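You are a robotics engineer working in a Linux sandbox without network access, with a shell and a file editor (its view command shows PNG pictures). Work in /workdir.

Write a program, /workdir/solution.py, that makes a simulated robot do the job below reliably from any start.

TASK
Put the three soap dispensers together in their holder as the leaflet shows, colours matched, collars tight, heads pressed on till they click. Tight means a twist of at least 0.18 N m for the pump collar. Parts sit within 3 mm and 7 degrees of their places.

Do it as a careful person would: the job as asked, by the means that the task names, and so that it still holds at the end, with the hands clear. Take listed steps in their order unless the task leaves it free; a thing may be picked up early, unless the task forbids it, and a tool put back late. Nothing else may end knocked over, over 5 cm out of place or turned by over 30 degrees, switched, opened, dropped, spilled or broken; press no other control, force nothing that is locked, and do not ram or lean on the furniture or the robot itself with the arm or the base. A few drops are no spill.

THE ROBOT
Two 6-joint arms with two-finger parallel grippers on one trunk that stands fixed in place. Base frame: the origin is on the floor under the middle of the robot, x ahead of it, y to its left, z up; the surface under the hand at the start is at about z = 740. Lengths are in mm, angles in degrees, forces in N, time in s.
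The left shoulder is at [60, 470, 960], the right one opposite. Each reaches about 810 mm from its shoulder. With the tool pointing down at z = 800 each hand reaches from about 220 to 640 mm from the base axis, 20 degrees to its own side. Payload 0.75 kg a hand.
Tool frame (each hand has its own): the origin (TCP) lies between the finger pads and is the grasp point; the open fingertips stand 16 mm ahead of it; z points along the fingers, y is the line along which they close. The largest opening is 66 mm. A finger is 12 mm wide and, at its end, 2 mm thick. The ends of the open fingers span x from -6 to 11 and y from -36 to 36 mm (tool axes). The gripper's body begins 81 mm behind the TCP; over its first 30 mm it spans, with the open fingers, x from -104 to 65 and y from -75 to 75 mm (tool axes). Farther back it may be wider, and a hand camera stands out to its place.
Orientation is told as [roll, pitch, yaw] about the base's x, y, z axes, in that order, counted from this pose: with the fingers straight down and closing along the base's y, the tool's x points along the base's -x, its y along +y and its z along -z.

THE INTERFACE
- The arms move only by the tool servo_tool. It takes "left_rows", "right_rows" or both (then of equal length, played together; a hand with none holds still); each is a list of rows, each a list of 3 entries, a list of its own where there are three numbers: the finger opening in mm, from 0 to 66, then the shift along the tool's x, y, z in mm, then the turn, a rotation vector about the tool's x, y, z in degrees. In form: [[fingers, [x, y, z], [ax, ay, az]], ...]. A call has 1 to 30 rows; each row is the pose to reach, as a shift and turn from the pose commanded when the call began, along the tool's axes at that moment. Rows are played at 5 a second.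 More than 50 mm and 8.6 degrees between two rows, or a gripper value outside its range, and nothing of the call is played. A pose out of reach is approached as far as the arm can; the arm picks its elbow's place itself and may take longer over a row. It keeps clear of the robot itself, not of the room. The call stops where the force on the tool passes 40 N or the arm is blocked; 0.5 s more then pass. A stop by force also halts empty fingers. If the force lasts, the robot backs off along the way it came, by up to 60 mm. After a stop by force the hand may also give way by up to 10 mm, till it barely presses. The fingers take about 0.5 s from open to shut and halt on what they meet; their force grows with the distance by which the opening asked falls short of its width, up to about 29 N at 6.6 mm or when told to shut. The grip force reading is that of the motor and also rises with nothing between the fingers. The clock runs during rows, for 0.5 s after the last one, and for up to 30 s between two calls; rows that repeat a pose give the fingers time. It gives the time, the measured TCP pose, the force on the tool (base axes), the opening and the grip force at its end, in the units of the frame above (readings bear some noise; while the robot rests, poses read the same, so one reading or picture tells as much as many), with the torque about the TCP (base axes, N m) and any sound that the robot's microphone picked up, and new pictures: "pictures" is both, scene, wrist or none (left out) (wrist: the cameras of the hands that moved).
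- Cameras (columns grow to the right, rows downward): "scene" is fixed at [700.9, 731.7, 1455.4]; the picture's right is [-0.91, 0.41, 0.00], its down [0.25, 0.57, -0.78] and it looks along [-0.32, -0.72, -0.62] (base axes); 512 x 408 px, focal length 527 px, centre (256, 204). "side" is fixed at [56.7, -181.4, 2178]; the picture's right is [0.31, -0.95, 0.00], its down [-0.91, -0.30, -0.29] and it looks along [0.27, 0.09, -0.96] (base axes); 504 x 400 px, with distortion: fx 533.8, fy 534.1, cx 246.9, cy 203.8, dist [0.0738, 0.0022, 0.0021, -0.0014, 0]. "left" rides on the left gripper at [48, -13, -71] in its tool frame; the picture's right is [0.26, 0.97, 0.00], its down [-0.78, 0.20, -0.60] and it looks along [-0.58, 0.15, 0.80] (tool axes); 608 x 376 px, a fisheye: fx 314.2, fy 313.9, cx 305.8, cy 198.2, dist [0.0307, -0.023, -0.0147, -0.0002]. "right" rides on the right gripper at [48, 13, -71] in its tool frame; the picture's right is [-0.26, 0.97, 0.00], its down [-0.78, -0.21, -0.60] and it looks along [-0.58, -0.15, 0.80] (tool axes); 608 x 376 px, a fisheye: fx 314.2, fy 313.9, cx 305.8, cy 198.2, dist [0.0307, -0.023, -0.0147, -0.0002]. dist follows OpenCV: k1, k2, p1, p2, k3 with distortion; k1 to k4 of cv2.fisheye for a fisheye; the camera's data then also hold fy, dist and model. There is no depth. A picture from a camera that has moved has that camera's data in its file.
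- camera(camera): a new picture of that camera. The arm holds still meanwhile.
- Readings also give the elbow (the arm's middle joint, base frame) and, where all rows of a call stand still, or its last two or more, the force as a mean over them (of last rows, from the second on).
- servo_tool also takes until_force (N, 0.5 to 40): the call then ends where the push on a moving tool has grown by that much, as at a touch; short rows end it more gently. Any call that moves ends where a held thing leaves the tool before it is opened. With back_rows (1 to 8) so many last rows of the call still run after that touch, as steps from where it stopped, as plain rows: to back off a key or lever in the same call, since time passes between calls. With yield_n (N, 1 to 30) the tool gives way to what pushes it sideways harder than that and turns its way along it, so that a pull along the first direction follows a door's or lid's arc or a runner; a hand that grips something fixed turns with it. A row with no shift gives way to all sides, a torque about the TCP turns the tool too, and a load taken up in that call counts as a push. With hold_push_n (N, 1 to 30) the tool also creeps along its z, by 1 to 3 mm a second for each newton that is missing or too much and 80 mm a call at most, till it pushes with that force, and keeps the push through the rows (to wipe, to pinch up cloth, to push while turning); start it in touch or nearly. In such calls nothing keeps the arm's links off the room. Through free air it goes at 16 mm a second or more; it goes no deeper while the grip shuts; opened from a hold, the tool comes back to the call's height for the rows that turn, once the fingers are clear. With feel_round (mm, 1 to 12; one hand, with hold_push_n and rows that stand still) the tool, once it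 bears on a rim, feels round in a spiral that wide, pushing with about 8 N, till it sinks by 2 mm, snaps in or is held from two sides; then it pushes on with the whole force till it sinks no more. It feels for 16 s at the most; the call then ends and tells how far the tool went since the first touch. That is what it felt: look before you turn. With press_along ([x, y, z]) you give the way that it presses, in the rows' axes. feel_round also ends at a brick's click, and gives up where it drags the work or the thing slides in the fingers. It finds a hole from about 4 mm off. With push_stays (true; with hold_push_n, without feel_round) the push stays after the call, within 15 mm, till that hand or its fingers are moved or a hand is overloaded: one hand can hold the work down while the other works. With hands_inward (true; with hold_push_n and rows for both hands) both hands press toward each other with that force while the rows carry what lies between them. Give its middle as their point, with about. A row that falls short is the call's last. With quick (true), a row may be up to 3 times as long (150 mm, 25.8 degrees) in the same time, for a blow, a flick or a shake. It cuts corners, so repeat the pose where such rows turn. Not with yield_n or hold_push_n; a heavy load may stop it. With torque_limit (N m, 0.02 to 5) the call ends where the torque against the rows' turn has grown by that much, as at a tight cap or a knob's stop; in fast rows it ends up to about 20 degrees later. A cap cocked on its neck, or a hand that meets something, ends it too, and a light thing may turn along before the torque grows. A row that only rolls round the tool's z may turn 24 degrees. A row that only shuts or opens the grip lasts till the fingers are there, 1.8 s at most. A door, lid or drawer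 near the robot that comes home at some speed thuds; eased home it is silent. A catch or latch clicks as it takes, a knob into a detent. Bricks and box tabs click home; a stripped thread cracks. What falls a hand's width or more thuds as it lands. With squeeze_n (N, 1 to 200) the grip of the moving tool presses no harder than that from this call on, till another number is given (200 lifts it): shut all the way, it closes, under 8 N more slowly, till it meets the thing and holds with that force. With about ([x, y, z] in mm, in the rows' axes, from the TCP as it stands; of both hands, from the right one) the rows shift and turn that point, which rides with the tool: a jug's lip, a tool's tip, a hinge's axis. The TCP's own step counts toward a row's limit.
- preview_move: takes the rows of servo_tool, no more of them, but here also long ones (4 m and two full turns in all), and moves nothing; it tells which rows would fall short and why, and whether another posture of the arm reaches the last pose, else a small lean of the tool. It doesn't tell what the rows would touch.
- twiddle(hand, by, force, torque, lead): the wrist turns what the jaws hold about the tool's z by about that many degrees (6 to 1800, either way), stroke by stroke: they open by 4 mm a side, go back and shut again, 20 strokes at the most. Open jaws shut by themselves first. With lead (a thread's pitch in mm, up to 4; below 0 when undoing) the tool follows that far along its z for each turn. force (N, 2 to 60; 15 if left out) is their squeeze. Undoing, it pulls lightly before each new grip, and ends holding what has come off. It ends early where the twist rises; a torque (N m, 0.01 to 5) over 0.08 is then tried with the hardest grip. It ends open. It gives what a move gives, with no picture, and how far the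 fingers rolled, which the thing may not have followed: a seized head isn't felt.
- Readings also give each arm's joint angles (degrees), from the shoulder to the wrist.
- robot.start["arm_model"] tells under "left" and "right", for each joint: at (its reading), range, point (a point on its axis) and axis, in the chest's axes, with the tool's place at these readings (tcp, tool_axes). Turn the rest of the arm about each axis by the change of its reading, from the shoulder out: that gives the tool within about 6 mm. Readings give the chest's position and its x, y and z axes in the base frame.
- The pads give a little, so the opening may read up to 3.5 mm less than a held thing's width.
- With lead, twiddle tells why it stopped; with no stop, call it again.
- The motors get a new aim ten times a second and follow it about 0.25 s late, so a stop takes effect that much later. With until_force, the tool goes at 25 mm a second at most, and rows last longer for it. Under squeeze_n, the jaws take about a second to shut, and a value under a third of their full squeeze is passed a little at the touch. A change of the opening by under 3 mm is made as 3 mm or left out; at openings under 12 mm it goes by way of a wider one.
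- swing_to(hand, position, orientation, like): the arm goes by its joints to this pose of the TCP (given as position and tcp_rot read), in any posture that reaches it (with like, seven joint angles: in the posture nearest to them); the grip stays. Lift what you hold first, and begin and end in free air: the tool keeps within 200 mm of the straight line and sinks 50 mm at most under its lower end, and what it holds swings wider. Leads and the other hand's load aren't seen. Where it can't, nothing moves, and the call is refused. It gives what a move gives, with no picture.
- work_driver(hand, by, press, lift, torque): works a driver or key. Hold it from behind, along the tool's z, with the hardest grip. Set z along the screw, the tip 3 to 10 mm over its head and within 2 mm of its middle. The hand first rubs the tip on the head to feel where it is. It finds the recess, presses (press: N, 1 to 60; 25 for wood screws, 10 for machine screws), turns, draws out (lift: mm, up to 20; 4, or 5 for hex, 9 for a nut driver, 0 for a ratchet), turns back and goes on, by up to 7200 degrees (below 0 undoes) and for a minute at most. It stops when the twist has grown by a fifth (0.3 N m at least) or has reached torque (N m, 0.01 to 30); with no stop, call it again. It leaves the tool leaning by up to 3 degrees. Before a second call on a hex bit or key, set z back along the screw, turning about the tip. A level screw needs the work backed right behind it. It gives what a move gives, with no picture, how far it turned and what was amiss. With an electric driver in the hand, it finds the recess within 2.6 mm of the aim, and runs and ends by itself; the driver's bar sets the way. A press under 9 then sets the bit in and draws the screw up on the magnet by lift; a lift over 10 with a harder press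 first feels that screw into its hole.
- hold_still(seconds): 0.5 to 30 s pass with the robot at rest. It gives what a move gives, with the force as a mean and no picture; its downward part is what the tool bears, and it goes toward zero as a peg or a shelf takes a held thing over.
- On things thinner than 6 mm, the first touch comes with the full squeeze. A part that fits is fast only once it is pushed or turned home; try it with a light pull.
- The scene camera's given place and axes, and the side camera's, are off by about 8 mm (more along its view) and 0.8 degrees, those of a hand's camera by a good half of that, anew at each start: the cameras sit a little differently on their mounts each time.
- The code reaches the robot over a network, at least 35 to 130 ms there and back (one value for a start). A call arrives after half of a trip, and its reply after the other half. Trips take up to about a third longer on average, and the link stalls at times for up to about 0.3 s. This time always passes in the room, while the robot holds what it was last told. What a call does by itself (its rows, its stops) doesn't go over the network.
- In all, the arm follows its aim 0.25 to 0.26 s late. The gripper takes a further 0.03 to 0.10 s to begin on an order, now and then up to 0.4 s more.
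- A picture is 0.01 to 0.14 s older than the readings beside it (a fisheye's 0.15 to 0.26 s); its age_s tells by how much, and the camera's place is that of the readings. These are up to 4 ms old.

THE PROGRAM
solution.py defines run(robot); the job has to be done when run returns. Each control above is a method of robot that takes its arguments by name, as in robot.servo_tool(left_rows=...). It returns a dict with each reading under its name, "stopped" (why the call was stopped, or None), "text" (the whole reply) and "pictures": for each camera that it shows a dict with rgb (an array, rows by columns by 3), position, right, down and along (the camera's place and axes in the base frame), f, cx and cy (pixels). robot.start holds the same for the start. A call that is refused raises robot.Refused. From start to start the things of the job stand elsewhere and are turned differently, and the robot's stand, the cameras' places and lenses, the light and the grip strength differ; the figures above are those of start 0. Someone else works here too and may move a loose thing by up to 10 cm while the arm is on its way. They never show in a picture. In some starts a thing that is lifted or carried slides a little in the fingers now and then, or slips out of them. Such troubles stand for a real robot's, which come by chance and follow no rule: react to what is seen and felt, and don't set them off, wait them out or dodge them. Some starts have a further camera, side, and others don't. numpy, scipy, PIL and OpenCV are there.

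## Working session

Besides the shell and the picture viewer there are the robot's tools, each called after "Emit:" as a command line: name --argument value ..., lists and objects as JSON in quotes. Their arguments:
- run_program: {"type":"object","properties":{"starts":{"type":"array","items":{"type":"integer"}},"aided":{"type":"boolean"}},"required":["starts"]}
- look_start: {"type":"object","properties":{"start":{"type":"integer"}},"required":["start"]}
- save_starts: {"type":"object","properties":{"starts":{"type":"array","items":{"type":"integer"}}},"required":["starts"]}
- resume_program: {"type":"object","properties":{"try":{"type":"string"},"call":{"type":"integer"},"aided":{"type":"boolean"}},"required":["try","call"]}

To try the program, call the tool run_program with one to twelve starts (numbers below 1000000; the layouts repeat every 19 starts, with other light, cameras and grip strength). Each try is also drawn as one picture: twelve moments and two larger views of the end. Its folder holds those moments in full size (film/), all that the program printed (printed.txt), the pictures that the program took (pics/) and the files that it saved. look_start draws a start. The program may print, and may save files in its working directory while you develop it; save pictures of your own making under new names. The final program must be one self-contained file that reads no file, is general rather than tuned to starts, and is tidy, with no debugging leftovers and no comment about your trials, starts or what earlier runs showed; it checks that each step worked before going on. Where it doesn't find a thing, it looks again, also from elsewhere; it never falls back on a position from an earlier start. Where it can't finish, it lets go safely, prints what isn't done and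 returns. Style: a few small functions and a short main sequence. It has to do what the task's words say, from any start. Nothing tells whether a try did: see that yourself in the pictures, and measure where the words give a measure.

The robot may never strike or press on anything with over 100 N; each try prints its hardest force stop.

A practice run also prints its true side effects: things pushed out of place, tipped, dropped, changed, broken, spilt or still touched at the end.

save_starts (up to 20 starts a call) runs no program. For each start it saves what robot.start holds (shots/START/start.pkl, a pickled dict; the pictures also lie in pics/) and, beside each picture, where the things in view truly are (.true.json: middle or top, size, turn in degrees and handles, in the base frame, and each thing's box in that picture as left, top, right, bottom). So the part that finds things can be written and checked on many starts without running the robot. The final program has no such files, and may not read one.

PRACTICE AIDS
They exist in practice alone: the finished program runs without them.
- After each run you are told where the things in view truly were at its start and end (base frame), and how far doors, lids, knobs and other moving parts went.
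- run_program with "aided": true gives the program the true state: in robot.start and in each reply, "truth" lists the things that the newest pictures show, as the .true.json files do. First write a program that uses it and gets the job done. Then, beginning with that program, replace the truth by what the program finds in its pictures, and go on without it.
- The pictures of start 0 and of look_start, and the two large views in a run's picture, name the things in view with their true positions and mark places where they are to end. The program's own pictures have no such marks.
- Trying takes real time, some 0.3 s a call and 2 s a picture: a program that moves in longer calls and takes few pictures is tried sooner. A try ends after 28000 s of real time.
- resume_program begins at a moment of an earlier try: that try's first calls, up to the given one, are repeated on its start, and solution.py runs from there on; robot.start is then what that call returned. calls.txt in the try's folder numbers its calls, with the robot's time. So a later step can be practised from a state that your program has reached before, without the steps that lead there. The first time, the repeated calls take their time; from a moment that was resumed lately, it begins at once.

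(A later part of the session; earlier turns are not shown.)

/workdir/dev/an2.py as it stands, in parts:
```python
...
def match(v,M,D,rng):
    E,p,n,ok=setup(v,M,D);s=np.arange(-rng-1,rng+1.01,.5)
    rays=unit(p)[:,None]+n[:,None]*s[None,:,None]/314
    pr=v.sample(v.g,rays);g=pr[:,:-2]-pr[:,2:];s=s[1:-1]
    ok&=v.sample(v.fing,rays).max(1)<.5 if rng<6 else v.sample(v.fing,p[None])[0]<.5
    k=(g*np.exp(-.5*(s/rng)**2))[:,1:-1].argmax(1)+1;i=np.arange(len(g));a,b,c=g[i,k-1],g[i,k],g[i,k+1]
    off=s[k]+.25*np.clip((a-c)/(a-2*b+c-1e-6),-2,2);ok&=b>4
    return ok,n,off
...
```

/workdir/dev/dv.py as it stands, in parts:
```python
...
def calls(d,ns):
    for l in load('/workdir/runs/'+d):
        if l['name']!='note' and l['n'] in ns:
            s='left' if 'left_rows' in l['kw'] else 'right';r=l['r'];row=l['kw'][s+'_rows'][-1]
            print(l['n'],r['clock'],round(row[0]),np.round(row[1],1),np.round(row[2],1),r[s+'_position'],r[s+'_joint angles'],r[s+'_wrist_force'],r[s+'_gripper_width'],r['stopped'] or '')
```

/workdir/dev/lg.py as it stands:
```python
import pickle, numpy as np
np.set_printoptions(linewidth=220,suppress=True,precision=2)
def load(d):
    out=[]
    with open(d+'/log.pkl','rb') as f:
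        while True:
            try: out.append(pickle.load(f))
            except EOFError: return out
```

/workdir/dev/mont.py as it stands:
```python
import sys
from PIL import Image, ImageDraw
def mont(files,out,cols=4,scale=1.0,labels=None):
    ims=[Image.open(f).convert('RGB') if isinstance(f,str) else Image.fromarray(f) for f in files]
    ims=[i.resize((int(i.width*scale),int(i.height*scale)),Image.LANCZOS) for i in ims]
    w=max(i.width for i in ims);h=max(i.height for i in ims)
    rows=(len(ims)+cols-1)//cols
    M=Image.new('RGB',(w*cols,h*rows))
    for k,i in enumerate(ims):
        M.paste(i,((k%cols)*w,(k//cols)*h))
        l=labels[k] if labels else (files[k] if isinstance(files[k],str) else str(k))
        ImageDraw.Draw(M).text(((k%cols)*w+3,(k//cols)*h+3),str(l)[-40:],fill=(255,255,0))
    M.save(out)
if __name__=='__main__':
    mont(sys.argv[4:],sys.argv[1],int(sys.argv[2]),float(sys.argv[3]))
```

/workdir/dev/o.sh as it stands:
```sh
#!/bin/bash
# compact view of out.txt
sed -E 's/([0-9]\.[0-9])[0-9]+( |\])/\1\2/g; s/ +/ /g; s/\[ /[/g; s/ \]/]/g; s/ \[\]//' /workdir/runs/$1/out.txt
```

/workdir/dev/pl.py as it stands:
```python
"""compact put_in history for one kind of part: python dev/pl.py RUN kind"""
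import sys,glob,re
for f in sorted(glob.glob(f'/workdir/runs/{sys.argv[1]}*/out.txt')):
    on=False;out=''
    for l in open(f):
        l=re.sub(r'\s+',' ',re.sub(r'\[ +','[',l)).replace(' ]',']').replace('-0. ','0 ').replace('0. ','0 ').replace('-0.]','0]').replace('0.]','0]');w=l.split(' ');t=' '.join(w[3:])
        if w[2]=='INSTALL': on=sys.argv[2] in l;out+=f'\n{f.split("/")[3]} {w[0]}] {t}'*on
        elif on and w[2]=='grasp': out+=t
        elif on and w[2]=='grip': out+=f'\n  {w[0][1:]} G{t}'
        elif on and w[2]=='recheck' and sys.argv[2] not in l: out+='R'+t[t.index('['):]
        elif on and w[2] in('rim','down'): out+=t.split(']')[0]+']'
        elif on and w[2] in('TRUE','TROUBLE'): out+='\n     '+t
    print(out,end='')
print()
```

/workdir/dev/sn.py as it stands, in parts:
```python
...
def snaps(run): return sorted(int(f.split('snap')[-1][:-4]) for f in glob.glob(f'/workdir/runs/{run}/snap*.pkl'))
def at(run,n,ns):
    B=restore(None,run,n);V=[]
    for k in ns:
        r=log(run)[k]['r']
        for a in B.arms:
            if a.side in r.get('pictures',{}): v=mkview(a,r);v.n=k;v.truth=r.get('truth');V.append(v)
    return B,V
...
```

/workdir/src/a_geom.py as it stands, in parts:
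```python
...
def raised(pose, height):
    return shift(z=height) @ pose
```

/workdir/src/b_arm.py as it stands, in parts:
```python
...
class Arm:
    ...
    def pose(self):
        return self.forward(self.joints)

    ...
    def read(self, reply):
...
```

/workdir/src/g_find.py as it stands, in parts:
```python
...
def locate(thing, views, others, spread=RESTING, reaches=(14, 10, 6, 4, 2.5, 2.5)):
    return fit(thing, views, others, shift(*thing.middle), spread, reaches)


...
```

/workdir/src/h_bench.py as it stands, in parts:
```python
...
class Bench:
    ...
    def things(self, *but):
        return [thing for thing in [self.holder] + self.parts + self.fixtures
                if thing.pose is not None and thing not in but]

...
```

```bash
cd /workdir && dev/o.sh 020_start12 | grep -v -e ' g ' -e glided -e stock | grep -m1 -B8 -A6 TROUBLE; echo; dev/o.sh 021_start14 | grep -v -e ' g ' -e glided -e stock | grep -m1 -B16 -A6 TROUBLE; grep -h -B3 "not seen in the fingers" runs/0{17,18,19,20}*/out.txt | grep -v ' g ' | head -20;  grep -l "not seen in the fingers" runs/*/out.txt; python - <<'E'
import glob,re
for f in sorted(glob.glob('/workdir/runs/0*/out.txt')):
    if int(f.split('/')[3][:3])<17: continue
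    first=False
    for l in open(f):
        if 'INSTALL' in l or 'ASIDE' in l: what=l.strip()[:45]
        if '] grasp' in l: first=True
        m=re.match(r'\[\d+ \d+\] grip \[(.*)\] ([\d.]+)',l)
        if m and first:
            first=False;v=list(map(float,m[1].split()))
            if max(map(abs,v[:3]))>2.5 or max(map(abs,v[3:]))>3: print(f.split('/')[3],what,v,m[2])
E
```

```text
[89 187] recheck collar (green) [0.1 -0.5 -0.1 -0. 0. 1.1] 1.0
[92 200] recheck holder [-1. 0.6 0. 0. -0. -0.] 0.95
[103 213] grasp left 10.0 [-0.1 -0.3 1.6 0.2 0.3 -0.1] 28.1
[104 218] slid 21 [-43.8 32. 9.9 -1.9 -1.7 -4.4] [14.3 -1.2 0.5] 29.9
[105 219] slid 21 [32.8 -16.8 -3. 0.6 1.3 3.4] [3.2 -1.3 -2.9] 29.2
[112 230] recheck holder [0.1 0.1 -0.1 0.1 0. -0.] 1.0
[112 230] slide [338.9 -51.2 739.2 0.1 -0.1 -92.9] [355. -40. 740. -0. -0. -90.] 3
[115 248] recheck holder [2.8 -2.1 -0. 0. 0. -1.6] 0.06
[115 248] TROUBLE the holder is not where it should be
[158 351] slide [380.8 -11.7 738.9 -0. -0.2 -93.8] [355. -40. 740. -0. -0. -90.] 3
[160 364] recheck holder [0.2 0.1 0.1 0.1 0.1 0.2] 0.96
[168 373] grasp right 0.1 [-0.1 -0.7 -0.5 -0.1 0.1 -0.1] 28.1
[169 375] slid 21 [-4.5 4.5 1.5 -0.8 -0.6 0.6] [8.7 11.6 -8.6] 28.4
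[170 377] slid 21 [0. -0.5 1.2 -0.1 0.3 0.4] [9. 11.1 -10.3] 28.1
[177 388] recheck holder [-0. 0.1 -0.1 0. -0. -0.] 1.0

[77 165] grasp left 9.9 [0.6 -0.3 3.4 0.1 0.5 -0.4] 28.2
[79 170] follow [-0.3 3.6 -0.3 -0. 0.3 0.6] 0.9 28.2 [10.5 -6.5 -0.7]
[79 170] slid [-9.3 25.8 0. 0. 0. 2.4]
[81 174] follow [-0.1 4.4 -0.3 -0.1 0.3 1.2] 0.8 28.2 [11. -3.7 0.1]
[81 174] slid [-6.3 9.4 0. 0. 0. 1.8]
[83 178] follow [-0.1 4.6 -0.4 -0. 0.3 1.2] 0.9 28.2 [8.8 -3.3 0.6]
[83 178] slid [-1.3 0.6 0. 0. 0. 0.5]
[85 181] follow [-0.1 4.6 -0.5 -0. 0.3 1.2] 0.9 28.2 [-1.1 -0.4 0.2]
[89 186] recheck holder [-0.8 0.1 -0.6 0. 0.1 -0.] 0.98
[89 186] slide [355.6 42.1 739.4 0.1 0.1 -89.6] [370. -120. 740. 0. 0. -80.] ['collar (orange)'] 3
[89 186] ASIDE collar (orange) [480. -80. 740. 0. 0. 60.]
[92 206] recheck collar (orange) [-0. -0.8 -0.3 -0. 0. -0.1] 1.0
[102 217] grasp right 0.0 [0.9 -1.1 2.4 0.3 -0.1 -0.1] 32.0
[105 225] grip [0.1 -0.7 0.2 -0.3 0.1 0.1] 0.92
[114 236] recheck collar (orange) [-1.7 1.3 -0.5 -0. 0. -2.3] 1.0
[116 243] recheck holder [1.3 0.2 0.7 -0. -0.1 -0.6] 0.09
[116 243] TROUBLE the holder is not where it should be
[159 346] slide [326.9 -9. 740. 0. 0. -89.3] [370. -120. 740. 0. 0. -80.] 3
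[162 361] recheck holder [0.1 -0.3 -0.8 0. 0. 0.] 0.98
[170 370] grasp right 0.0 [-0.8 0.8 0.2 0. -0.6 -0.5] 28.2
[172 375] follow [-0.2 -2.3 -1. 0. -0.1 -3.4] 0.9 28.8 [2.4 10.3 -2.]
[172 375] slid [-18. -13.6 0. 0. 0. -2.9]
[174 379] follow [-0.1 -2.3 -0.8 0. -0.1 -2.6] 0.9 28.5 [1.6 11.5 -2.1]
runs/021_start8/out.txt
017_start16 [137 321] INSTALL bottle (orange) [1.3, 0.6, 2.8, -0.0, -0.1, 0.6] 0.92
017_start5 [80 169] ASIDE pump head (blue) [ 520. -380.  [1.2, 0.4, -0.6, -0.2, -0.9, -5.8] 0.98
018_start0 [704 1188] INSTALL pump head (orange) [0.1, 0.3, -0.1, -1.9, -0.9, -8.2] 0.75
018_start0 [782 1312] INSTALL pump head (blue) [1.0, 0.4, -0.2, 0.8, -1.1, -8.6] 0.88
018_start16 [85 186] INSTALL bottle (orange) [1.0, 0.7, 3.6, -0.1, -0.2, 0.3] 0.92
018_start16 [790 1398] INSTALL pump head (orange) [-0.4, 0.2, -2.0, 1.5, 1.0, 5.2] 0.98
018_start16 [829 1459] INSTALL pump head (green) [0.7, 0.1, -0.7, -0.1, -1.1, -4.6] 0.94
018_start16 [937 1627] INSTALL name plate (green) [-1.6, 0.5, 2.7, -0.4, -1.9, 0.3] 0.76
018_start5 [85 171] ASIDE pump head (blue) [ 520. -380.  [-0.2, 0.1, -0.4, -0.6, -1.1, -8.7] 0.96
019_start3 [65 148] ASIDE pump head (green) [ 340. -300. [1.9, 0.3, 0.7, -0.3, -2.5, -7.7] 0.96
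019_start3 [280 498] INSTALL name plate (blue) [-0.6, -0.6, 3.1, 0.2, 0.6, -0.0] 0.69
020_start6 [41 103] ASIDE pump head (orange) [ 440. -320 [-0.2, 0.2, -0.3, -0.1, -0.9, -4.3] 0.96
021_start1 [191 347] INSTALL bottle (green) [1.2, 0.1, 4.3, 0.1, -0.5, 0.0] 0.94
021_start12 [119 243] INSTALL bottle (orange) [-0.6, 0.5, 4.0, -0.0, -0.4, 0.2] 0.9
021_start12 [240 413] INSTALL pump insert (orange) [2.4, -0.5, -5.1, -0.5, -0.9, 0.0] 0.58
021_start12 [292 486] INSTALL pump insert (green) [1.9, -0.3, -2.9, -0.5, -1.0, -0.2] 0.61
021_start12 [794 1240] INSTALL pump head (blue) [-1.6, 0.1, 1.3, -0.2, -3.3, 2.9] 0.95
021_start14 [334 592] INSTALL pump insert (orange) [2.8, -1.0, -1.2, -0.5, -1.3, -0.0] 0.5
021_start14 [386 662] INSTALL pump insert (green) [2.4, -0.9, -3.4, -0.6, -1.0, -0.1] 0.58
021_start14 [434 719] INSTALL pump insert (blue) [2.5, -1.0, -3.4, -0.4, -1.6, -0.0] 0.68
021_start15 [455 791] INSTALL pump insert (blue) [0.4, 0.3, 3.0, 0.1, -0.4, 0.1] 0.67
021_start6 [691 1088] INSTALL pump head (orange) [0.3, 0.2, -0.3, 0.5, -0.3, -3.2] 0.94
021_start6 [805 1253] INSTALL name plate (orange) [0.8, 0.2, 0.8, 0.5, -9.1, -0.4] 0.96
021_start8 [101 202] INSTALL bottle (green) [-0.3, 2.7, -0.4, -0.2, 0.2, -0.4] 0.85
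```

```bash
cd /workdir && grep TROUBLE runs/0{17,18,19,20,21}*/out.txt | grep -v -e "is not where" -e 021_start8 -e "021_start1/" -e "refused" | cut -c6-230
```

```text
017_start16/out.txt:[93 210] TROUBLE the left arm stopped: stopped in row 6 (left hand): the held thing left the tool; the commanded pose is now the measured one
017_start16/out.txt:[212 435] TROUBLE out of the left arm's reach
017_start16/out.txt:[273 572] TROUBLE out of the left arm's reach
017_start2/out.txt:[41 102] TROUBLE the collar (green) is not found
018_start16/out.txt:[206 368] TROUBLE the fingers missed
018_start16/out.txt:[258 489] TROUBLE the fingers missed
018_start16/out.txt:[310 609] TROUBLE the fingers missed
018_start16/out.txt:[1051 1772] TROUBLE the name plate (green) does not go in
018_start16/out.txt:[1238 2078] TROUBLE the name plate (blue) does not go in
018_start2/out.txt:[417 701] TROUBLE the pump insert (orange) does not go in
018_start2/out.txt:[473 821] TROUBLE the holder is not found
018_start2/out.txt:[522 940] TROUBLE the fingers missed
018_start2/out.txt:[574 1062] TROUBLE the fingers missed
020_start11/out.txt:[288 558] TROUBLE there is no way to move the pump head (blue)
020_start11/out.txt:[328 658] TROUBLE there is no way to move the pump head (blue)
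020_start11/out.txt:[368 761] TROUBLE there is no way to move the pump head (blue)
020_start11/out.txt:[408 864] TROUBLE there is no way to move the pump head (blue)
020_start11/out.txt:[448 967] TROUBLE there is no way to move the pump head (blue)
020_start15/out.txt:[190 380] TROUBLE there is no way to move the pump head (blue)
020_start15/out.txt:[233 486] TROUBLE there is no way to move the pump head (blue)
020_start15/out.txt:[273 588] TROUBLE there is no way to move the pump head (blue)
020_start15/out.txt:[313 692] TROUBLE there is no way to move the pump head (blue)
020_start15/out.txt:[353 797] TROUBLE there is no way to move the pump head (blue)
020_start15/out.txt:[393 900] TROUBLE there is no way to move the pump head (blue)
021_start11/out.txt:[567 982] TROUBLE the pump insert (blue) is not found
021_start11/out.txt:[607 1081] TROUBLE the pump insert (blue) is not found
021_start11/out.txt:[647 1180] TROUBLE the pump insert (blue) is not found
```

```bash
cd /workdir && dev/o.sh 017_start16 | grep -v ' g ' | grep -m1 -B4 -A3 TROUBLE; cat > /tmp/a.py <<'E'
exec(open('/workdir/dev/dv.py').read())
calls('017_start16',range(91,96))
for l in load('/workdir/runs/017_start16'):
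    if l['name']!='note' and l['n'] in (91,92,93,94): print(l['n'],[(t['centre'],t['tilt'],t['yaw']) for t in l['r'].get('truth') or [] if t['name']=='orange bottle'],len(l['kw'].get('left_rows',[])),l['r'].get('heard'))
    if l['n']==93 and l['name']!='note': print(np.round([r[1] for r in l['kw']['left_rows']]))
E
python /tmp/a.py
```

```text
[81 183] INSTALL bottle (orange)
[84 198] recheck bottle (orange) [-1.4 -1.6 -1.7 -0. 0.1 0.4] 0.87
[90 205] glided 1 -0.4 1.2 0.22
[91 206] grasp left 20.0 [1.5 -1.8 0.1 0. 0.1 0.] 49.0
[93 210] TROUBLE the left arm stopped: stopped in row 6 (left hand): the held thing left the tool; the commanded pose is now the measured one
[137 321] holder [312.1 -40.8 740. -0. -0. -94.9] 9 [0.6 0.2 -0.3 -1.1 -0.9 2.3] [-0.6 0.3 -0. 2.3 -0.4 -2.3]
[137 321] stock bottle (orange) 0.94
[137 321] stock bottle (green) 0.94
91 206.5 0 [0 0 0] [0 0 0] [577.1, 94.5, 809.3] [32.4, 58.4, 0.0, 45.3, 13.4, 59.3, -35.4] [-0.5, 0.6, 1.1] 49.0 
92 208.3 0 [-17.4   0.1 -32.9] [-0.7 -1.4  0.4] [576.5, 94.0, 825.2] [32.5, 57.3, 0.0, 44.1, 13.1, 61.6, -34.6] [6.8, -4.9, -2.2] 49.0 
93 210.4 0 [  41.6 -226.   -41.2] [13.3  1.7 30.2] [570.9, 90.8, 917.3] [32.9, 53.7, 0.0, 33.5, 12.1, 75.8, -32.1] [-11.0, 6.7, -2.0] 0.0 stopped in row 6 (left hand): the held thing left the tool; the commanded pose is now the measured one
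94 211.2 0 [0. 0. 0.] [ 0. -0. -0.] [571.0, 90.9, 917.2] [32.9, 53.7, 0.0, 33.4, 12.2, 75.8, -32.1] [-11.4, 6.8, -1.6] 0.0 
95 212.6 14 [0 0 0] [0 0 0] [572.2, 91.2, 917.4] [32.8, 53.8, 0.0, 33.4, 12.2, 75.6, -32.1] [-2.2, 0.1, 1.9] 14.0 
91 [([577.0, 92.0, 785.0], 0, 118.0)] 3 None
92 [([576.0, 91.0, 801.0], 0, 118.0)] 6 None
93 [([578.0, 89.0, 785.0], 0, 109.0)] 19 None
[[   1.   -0.    3.]
 [  -4.   -0.  -11.]
 [ -15.   -1.  -41.]
 [ -27.   -2.  -70.]
 [ -30.   -3.  -80.]
 [ -28.  -12.  -80.]
 [ -23.  -33.  -82.]
 [ -17.  -62.  -83.]
 [  -9.  -97.  -85.]
 [  -2. -134.  -88.]
 [   6. -169.  -90.]
 [  12. -198.  -92.]
 [  17. -219.  -93.]
 [  18. -226.  -94.]
 [  29. -226.  -72.]
 [  37. -226.  -52.]
 [  42. -226.  -41.]
 [  42. -226.  -41.]
 [  42. -226.  -41.]]
94 [([578.0, 89.0, 785.0], 0, 109.0)] 1 None
```

```bash
cd /workdir && cat > dev/t_z.py <<'E'
exec(open('/workdir/dev/sn.py').read())
import re
for run in sys.argv[2:]:
    txt=open(f'/workdir/runs/{run}/out.txt').read();S=snaps(run);out=[]
    for m in re.finditer(r'\[(\d+) \d+\] TRUE [^\[]*'+sys.argv[1]+r' \[([^\]]*)\] \[([\d.]+),',txt):
        n=int(m[1]);s=max(k for k in S if k<n);B,V=at(run,s,[n]);p=next(p for p in B.parts if not p.done);h=float(m[3])-740-p.seat[2,3];r=[]
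        for dz in (0,4,-4,9,-9):
            P=raised(B.holder.pose@p.seat,h+dz);a=locate(p.at(P),V,B.things(p));b=locate(p.at(P),V,B.things(p),(6,6,8,.3,.3,15))
            r.append('%4.1f %.2f/%4.1f %.2f'%((a[0]-P)[2,3]+dz,a[1],(b[0]-P)[2,3]+dz,b[1]))
        print(run,n,h,' | '.join(r))
E
python dev/t_z.py collar 021_start{4,12,14} ; python dev/t_z.py head 021_start{4,6};python dev/t_z.py plate 021_start{4,6}; for k in bottle insert plate; do python dev/pl.py 021 $k | grep -oE '[-0-9.]+\]$' | tr -d ']' | sort -n | tr '\n' ' '; echo; done
```

```text
021_start4 536 9.0 -0.0 0.83/-0.1 0.83 |  3.5 0.57/ 0.0 0.81 | -3.6 0.64/-0.1 0.83 |  8.9 0.31/-0.0 0.81 | -9.1 0.37/-13.0 0.59
021_start4 614 0.0 -0.3 0.82/-1.1 0.90 |  3.7 0.39/-0.9 0.92 | -3.5 0.86/-1.3 0.92 |  8.9 0.32/-0.7 0.90 | -8.9 0.50/-1.4 0.94
021_start4 653 9.0 -0.1 0.79/-0.3 0.75 |  3.8 0.43/-0.2 0.79 | -3.6 0.61/-0.4 0.77 |  9.0 0.42/ 0.2 0.76 | -9.1 0.44/-0.6 0.77
021_start4 728 0.0 -0.2 0.96/-0.7 0.92 |  3.7 0.65/-0.4 0.94 | -3.5 0.80/-0.8 0.98 |  8.8 0.41/-0.5 0.94 | -8.9 0.41/-0.9 0.98
021_start4 766 9.0  0.1 0.92/ 0.5 0.91 |  3.2 0.75/ 0.5 0.92 | -3.6 0.65/ 0.4 0.92 |  9.0 0.19/ 1.3 0.62 | -8.9 0.41/-8.8 0.41
021_start4 838 0.0 -0.1 1.00/-0.2 0.98 |  3.4 0.65/-0.0 0.98 | -3.5 0.87/-0.3 0.98 |  9.0 0.40/ 0.1 0.98 | -9.0 0.52/-0.3 0.98
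021_start12 429 9.0 -0.1 0.74/-0.5 0.74 |  3.5 0.50/-0.4 0.74 | -3.7 0.63/-0.5 0.74 |  8.8 0.30/-0.4 0.74 | -9.1 0.29/-14.8 0.49
021_start12 509 0.0 -0.1 0.70/ 0.1 0.71 |  3.6 0.44/ 0.1 0.67 | -3.7 0.58/-0.1 0.71 |  9.0 0.33/ 0.2 0.67 | -8.9 0.47/-0.2 0.71
021_start12 540 9.0 -0.2 0.79/-0.7 0.78 |  3.7 0.45/-0.5 0.79 | -3.7 0.63/-0.5 0.78 |  8.8 0.36/-0.5 0.78 | -8.9 0.42/-0.7 0.78
021_start12 616 0.0 -0.2 0.89/-0.4 0.91 |  3.5 0.44/-0.5 0.89 | -3.4 0.79/-0.6 0.89 |  9.0 0.28/-0.3 0.91 | -9.0 0.47/-0.7 0.94
021_start12 650 9.0  0.0 0.79/ 0.2 0.79 |  3.4 0.50/ 0.3 0.81 | -3.6 0.62/ 0.1 0.81 |  8.8 0.31/ 0.3 0.79 | -9.0 0.38/-0.0 0.81
021_start12 723 0.0 -0.0 0.88/-0.0 0.86 |  3.6 0.43/ 0.0 0.88 | -3.5 0.70/-0.1 0.88 |  9.0 0.29/ 0.1 0.86 | -8.9 0.40/-0.2 0.90
021_start14 531 9.0 -0.3 0.84/-1.1 0.84 |  3.7 0.60/-1.0 0.84 | -3.6 0.78/-1.2 0.84 |  9.0 0.46/-0.8 0.84 | -9.1 0.40/-1.5 0.84
021_start14 612 0.0 -0.2 0.82/-0.8 0.83 |  3.6 0.46/-0.8 0.83 | -3.5 0.95/-0.9 0.83 |  8.9 0.33/-0.6 0.83 | -8.9 0.44/-1.1 0.83
021_start14 643 9.0 -0.2 0.73/-0.7 0.72 |  3.7 0.52/ 0.4 0.64 | -3.8 0.69/-0.8 0.75 |  8.9 0.39/-0.6 0.73 | -9.1 0.46/-1.1 0.71
021_start14 722 0.0 -0.2 0.87/-0.7 0.87 |  3.7 0.54/-0.5 0.87 | -3.6 0.91/-0.8 0.87 |  8.8 0.39/-0.5 0.85 | -8.9 0.45/-1.1 0.89
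021_start14 751 9.0 -0.1 0.72/-0.7 0.74 |  3.7 0.52/-0.1 0.74 | -4.0 0.45/-0.5 0.72 |  9.0 0.43/-0.6 0.75 | -9.0 0.51/-9.0 0.51
021_start14 831 0.0 -0.2 0.82/-0.9 0.80 |  3.7 0.55/-0.9 0.82 | -3.7 0.81/-1.3 0.80 |  9.0 0.45/-0.6 0.82 | -8.9 0.43/-1.4 0.80
021_start4 877 -1.0 -0.4 0.87/-1.5 0.87 |  3.6 0.58/-1.4 0.87 | -3.5 0.86/-1.6 0.86 |  8.9 0.51/-1.2 0.89 | -8.6 0.70/-1.4 0.86
021_start4 913 -1.0  0.1 0.91/ 0.3 0.91 |  3.4 0.78/ 0.4 0.93 | -3.7 0.75/ 0.3 0.91 |  8.8 0.51/ 0.8 0.91 | -8.9 0.59/ 0.1 0.91
021_start4 950 0.0 -0.2 0.89/-0.5 0.85 |  3.5 0.67/-0.4 0.86 | -3.7 0.84/-0.7 0.86 |  8.8 0.49/-0.4 0.85 | -8.6 0.67/-1.0 0.86
021_start6 731 0.0 -0.1 0.97/-0.6 0.97 |  3.3 0.66/-0.7 0.97 | -3.7 0.91/-0.9 0.99 |  8.7 0.57/-0.3 0.96 | -8.8 0.61/-1.1 0.97
021_start6 766 0.0 -0.1 0.91/-0.4 0.91 |  3.4 0.79/-0.3 0.88 | -3.4 0.84/-0.4 0.89 |  8.9 0.52/ 0.0 0.91 | -8.9 0.62/-0.5 0.91
021_start6 805 0.0 -0.1 0.99/-0.4 0.97 |  3.4 0.79/-0.5 0.97 | -3.5 0.96/-0.5 0.99 |  9.1 0.46/-0.3 0.97 | -8.8 0.69/-0.6 0.99
021_start4 983 0.0 -0.3 1.00/-0.6 1.00 |  3.9 0.67/-0.5 1.00 | -3.9 0.76/-0.7 1.00 |  8.9 0.47/-0.5 1.00 | -9.0 0.49/-14.6 0.72
021_start4 1048 0.0  0.2 1.00/ 0.9 1.00 |  3.4 0.79/ 1.0 1.00 | -4.0 0.76/ 0.8 1.00 |  9.0 0.53/ 1.0 1.00 | -8.9 0.79/ 0.8 1.00
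021_start4 1115 0.0  0.2 1.00/ 0.4 1.00 |  3.8 0.70/ 0.4 1.00 | -3.9 0.76/ 0.3 1.00 |  9.0 0.43/10.6 0.35 | -9.1 0.62/-15.3 0.82
021_start6 846 0.0  0.2 0.97/ 0.6 0.97 |  3.7 0.80/ 0.7 0.95 | -4.0 0.74/ 0.5 0.97 |  8.8 0.73/ 7.1 0.83 | -8.8 0.85/-6.4 0.97
021_start6 920 0.0  0.1 1.00/ 0.1 1.00 |  4.0 0.65/ 0.2 1.00 | -3.8 0.78/ 0.1 1.00 |  9.1 0.45/ 0.1 0.66 | -9.0 0.61/-14.0 0.90
021_start6 955 0.0  0.2 1.00/ 0.3 1.00 |  3.9 0.65/ 0.4 1.00 | -3.9 0.76/ 0.3 1.00 |  9.0 0.45/ 0.4 1.00 | -9.1 0.52/-14.5 0.85
-0.7 -0.4 -0.3 -0.2 -0.2 -0.1 0 0 0.1 0.2 0.3 0.4 0.4 0.4 0.5 0.5 0.6 0.7 0.7 0.8 1. 3.6 6.4 7.2 15.4 18.1 18.5 19.5 20.6 21.1 
-0.2 -0.1 0 0.1 0.2 0.2 0.4 0.5 0.7 0.7 0.8 1. 1. 1.2 1.2 1.4 2.2 2.3 3.2 3.8 3.9 4.9 5.6 
0.2 0.3 0.3 0.4 0.4 0.4 0.5 0.5 0.6 0.7 0.8 2.3 10.9 11.6 12. 12.5 
```

```bash
cd /workdir && cat dev/rp.py dev/t_map.py dev/t_plan.py
```

```text
"""python dev/rp.py RUN[:n,n..] ... : replay tries on their logs; caches every close fit (runs/RUN/fits.pkl) and draws those at calls n into v/a.png"""
exec(open('/workdir/dev/dv.py').read())
def replay(run,hook=None,src=None,upto=10**9):
    d='/workdir/runs/'+run;L=[l for l in load(d) if l['name']!='note' and l['n']<=upto];os.makedirs('/tmp/rp',exist_ok=True);os.chdir('/tmp/rp');open('out.txt','w')
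    def dc(r): return dict(r,pictures={k:dec(p) for k,p in r.get('pictures',{}).items()})
    G={};exec(compile(open(src or d+'/solution.py').read(),'sol','exec'),G)
    class R:
        start=dc(L[0]['r']);Refused=KeyError;n=0
        def __getattr__(s,name):
            def call(**kw): s.n+=1;G['KW']=kw;return dc(L[s.n]['r'])
            return call
    bi=G['Bench'].__init__
    def init(s,r): bi(s,r);G['B']=s
    G['Bench'].__init__=init
    if hook: hook(G)
    try: G['run'](R())
    except IndexError: pass
    os.chdir('/workdir');return G
def drawer(ns,ims,lab):
    def hook(G):
        f=G['fit']
        def fit(thing,views,others,*a,**k):
            pose,share=f(thing,views,others,*a,**k);n=G['REC'].n
            if n in ns and len(ims)<12:
                for v in views:
                    im=None
                    for P,c in ((thing.pose,(255,0,255)),(pose,(0,255,0))):
                        im=draw(v,place(inv(v.pose)@P,v.outline(thing.shape,P,others)[0]),1,c,im)
                    ims.append(im);lab.append(f'{n} {thing.name} {share:.2f}')
            return pose,share
        G['fit']=fit
    return hook
if __name__=='__main__' and len(sys.argv)>1 and 'rp.py' in sys.argv[0]:
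    ims,lab=[],[]
    for a in sys.argv[1:]:
        run,ns=a.split(':');ns=list(map(int,ns.split(',')));replay(run,drawer(ns,ims,lab),upto=max(ns))
    mont(ims,'/workdir/v/a.png',2 if len(ims)<7 else 3,1 if len(ims)<7 else .8,lab)
"""python dev/t_map.py RUN.. : table map after the first survey"""
exec(open('dev/dv.py').read())
say=lambda *a:0
def first(run):
    global survey
    L,AR,V=logviews('runs/'+run,60);V=V[:20]
    st=dict(L[0]['r']);st['pictures']={k:dec(p) for k,p in st['pictures'].items()}
    B=Bench(NS(start=st));B.arms=[AR['right'],AR['left']];survey=lambda b:V;take_stock(B);return B,V
def top(B):
    im=cv2.resize(np.dstack([B.bare*120]*3).astype(np.uint8),None,fx=2.5,fy=2.5,interpolation=0)
    for t in B.things():
        for P,c in ((place(t.pose,t.shape.points),(255,255,0)),(place(t.pose,t.shape.points)[place(t.pose,t.shape.points)[:,2]<745],(255,0,0))):
            if len(P): cv2.polylines(im,[cv2.convexHull(((P[:,1::-1]-[-720,180])/2).astype(np.int32))],True,c)
    return im[::-1,::-1].copy()
if 't_map' in sys.argv[0]: mont([top(first(r)[0]) for r in sys.argv[1:]],'v/a.png',2,1,sys.argv[1:])
exec(open('dev/t_map.py').read())
import time,json
def truth_bench(s):
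    st=pickle.load(open(f'shots/{s}/start.pkl','rb'));B=Bench(NS(start=st));T={}
    for f in glob.glob(f'shots/{s}/pics/*.true.json'):
        for t in json.load(open(f))['things']: T[tuple(t['centre'])]=t
    T=list(T.values())
    for p in [B.holder]+B.parts:
        t=next((t for t in T if p.name.split(' (')[0] in t['name'] and (p.colour=='white' or p.colour in t['name'])),None)
        if t is None: print('   missing',p.name);continue
        T.remove(t);p.pose=shift(*t['centre'][:2],t['foot_top_z'][0])@turn('z',t['yaw'])@shift(y=10.7*(p.shape is HEAD))
    B.parts=[p for p in B.parts if p.pose is not None]
    B.fixtures=[carrier(RACK,[p for p in B.parts if p.shape is INSERT]),carrier(STAND,[p for p in B.parts if p.shape is PLATE])]
    B.bare=(CELLS[...,0]>222)&~((CELLS[...,0]>680)&(abs(CELLS[...,1]+60)<200))&(abs(CELLS[...,1])<640)
    return B
for s in map(str,sys.argv[1:]) if len(sys.argv)>1 else range(19):
    B=first(s)[0] if '_' in str(s) else truth_bench(s);t=time.time();out=[]
    try:
        g,way=plan_slide(B);print(s,twist(B.holder.pose)[[0,1,5]].round(),twist(g)[[0,1,5]].round(),len(way),end=' ')
        for p in way: p.pose=plan_stopover(B,p,g,[B.holder.at(x) for x in sliding(B.holder.pose,g,np.linspace(0,1,10))])[3]
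        B.holder.pose=g
        g2,w2=plan_slide(B);out+=['AGAIN']*(not np.allclose(g,g2))+['BLOCKED '+p.name for p in B.parts if not can_take(B,p,things_to_come(B,p,g))]
        for p in B.parts:
            pl=planner(B,p,B.things(p),True)(p.pose,alike(p,g@p.seat));o=''
            if not pl: pl=plan_stopover(B,p,g);p.pose=pl[3];o=f'{pl[0].side[0]}{lean(pl[1]):.0f}>';pl=planner(B,p,B.things(p),True)(p.pose,alike(p,g@p.seat))
            out.append(o+(f'{pl[0].side[0]}{lean(pl[1]):.0f}' if pl else 'FAIL'));p.pose=g@p.seat
    except Trouble as e: out.append(str(e))
    print(*out,round(time.time()-t),'s',flush=True)
```

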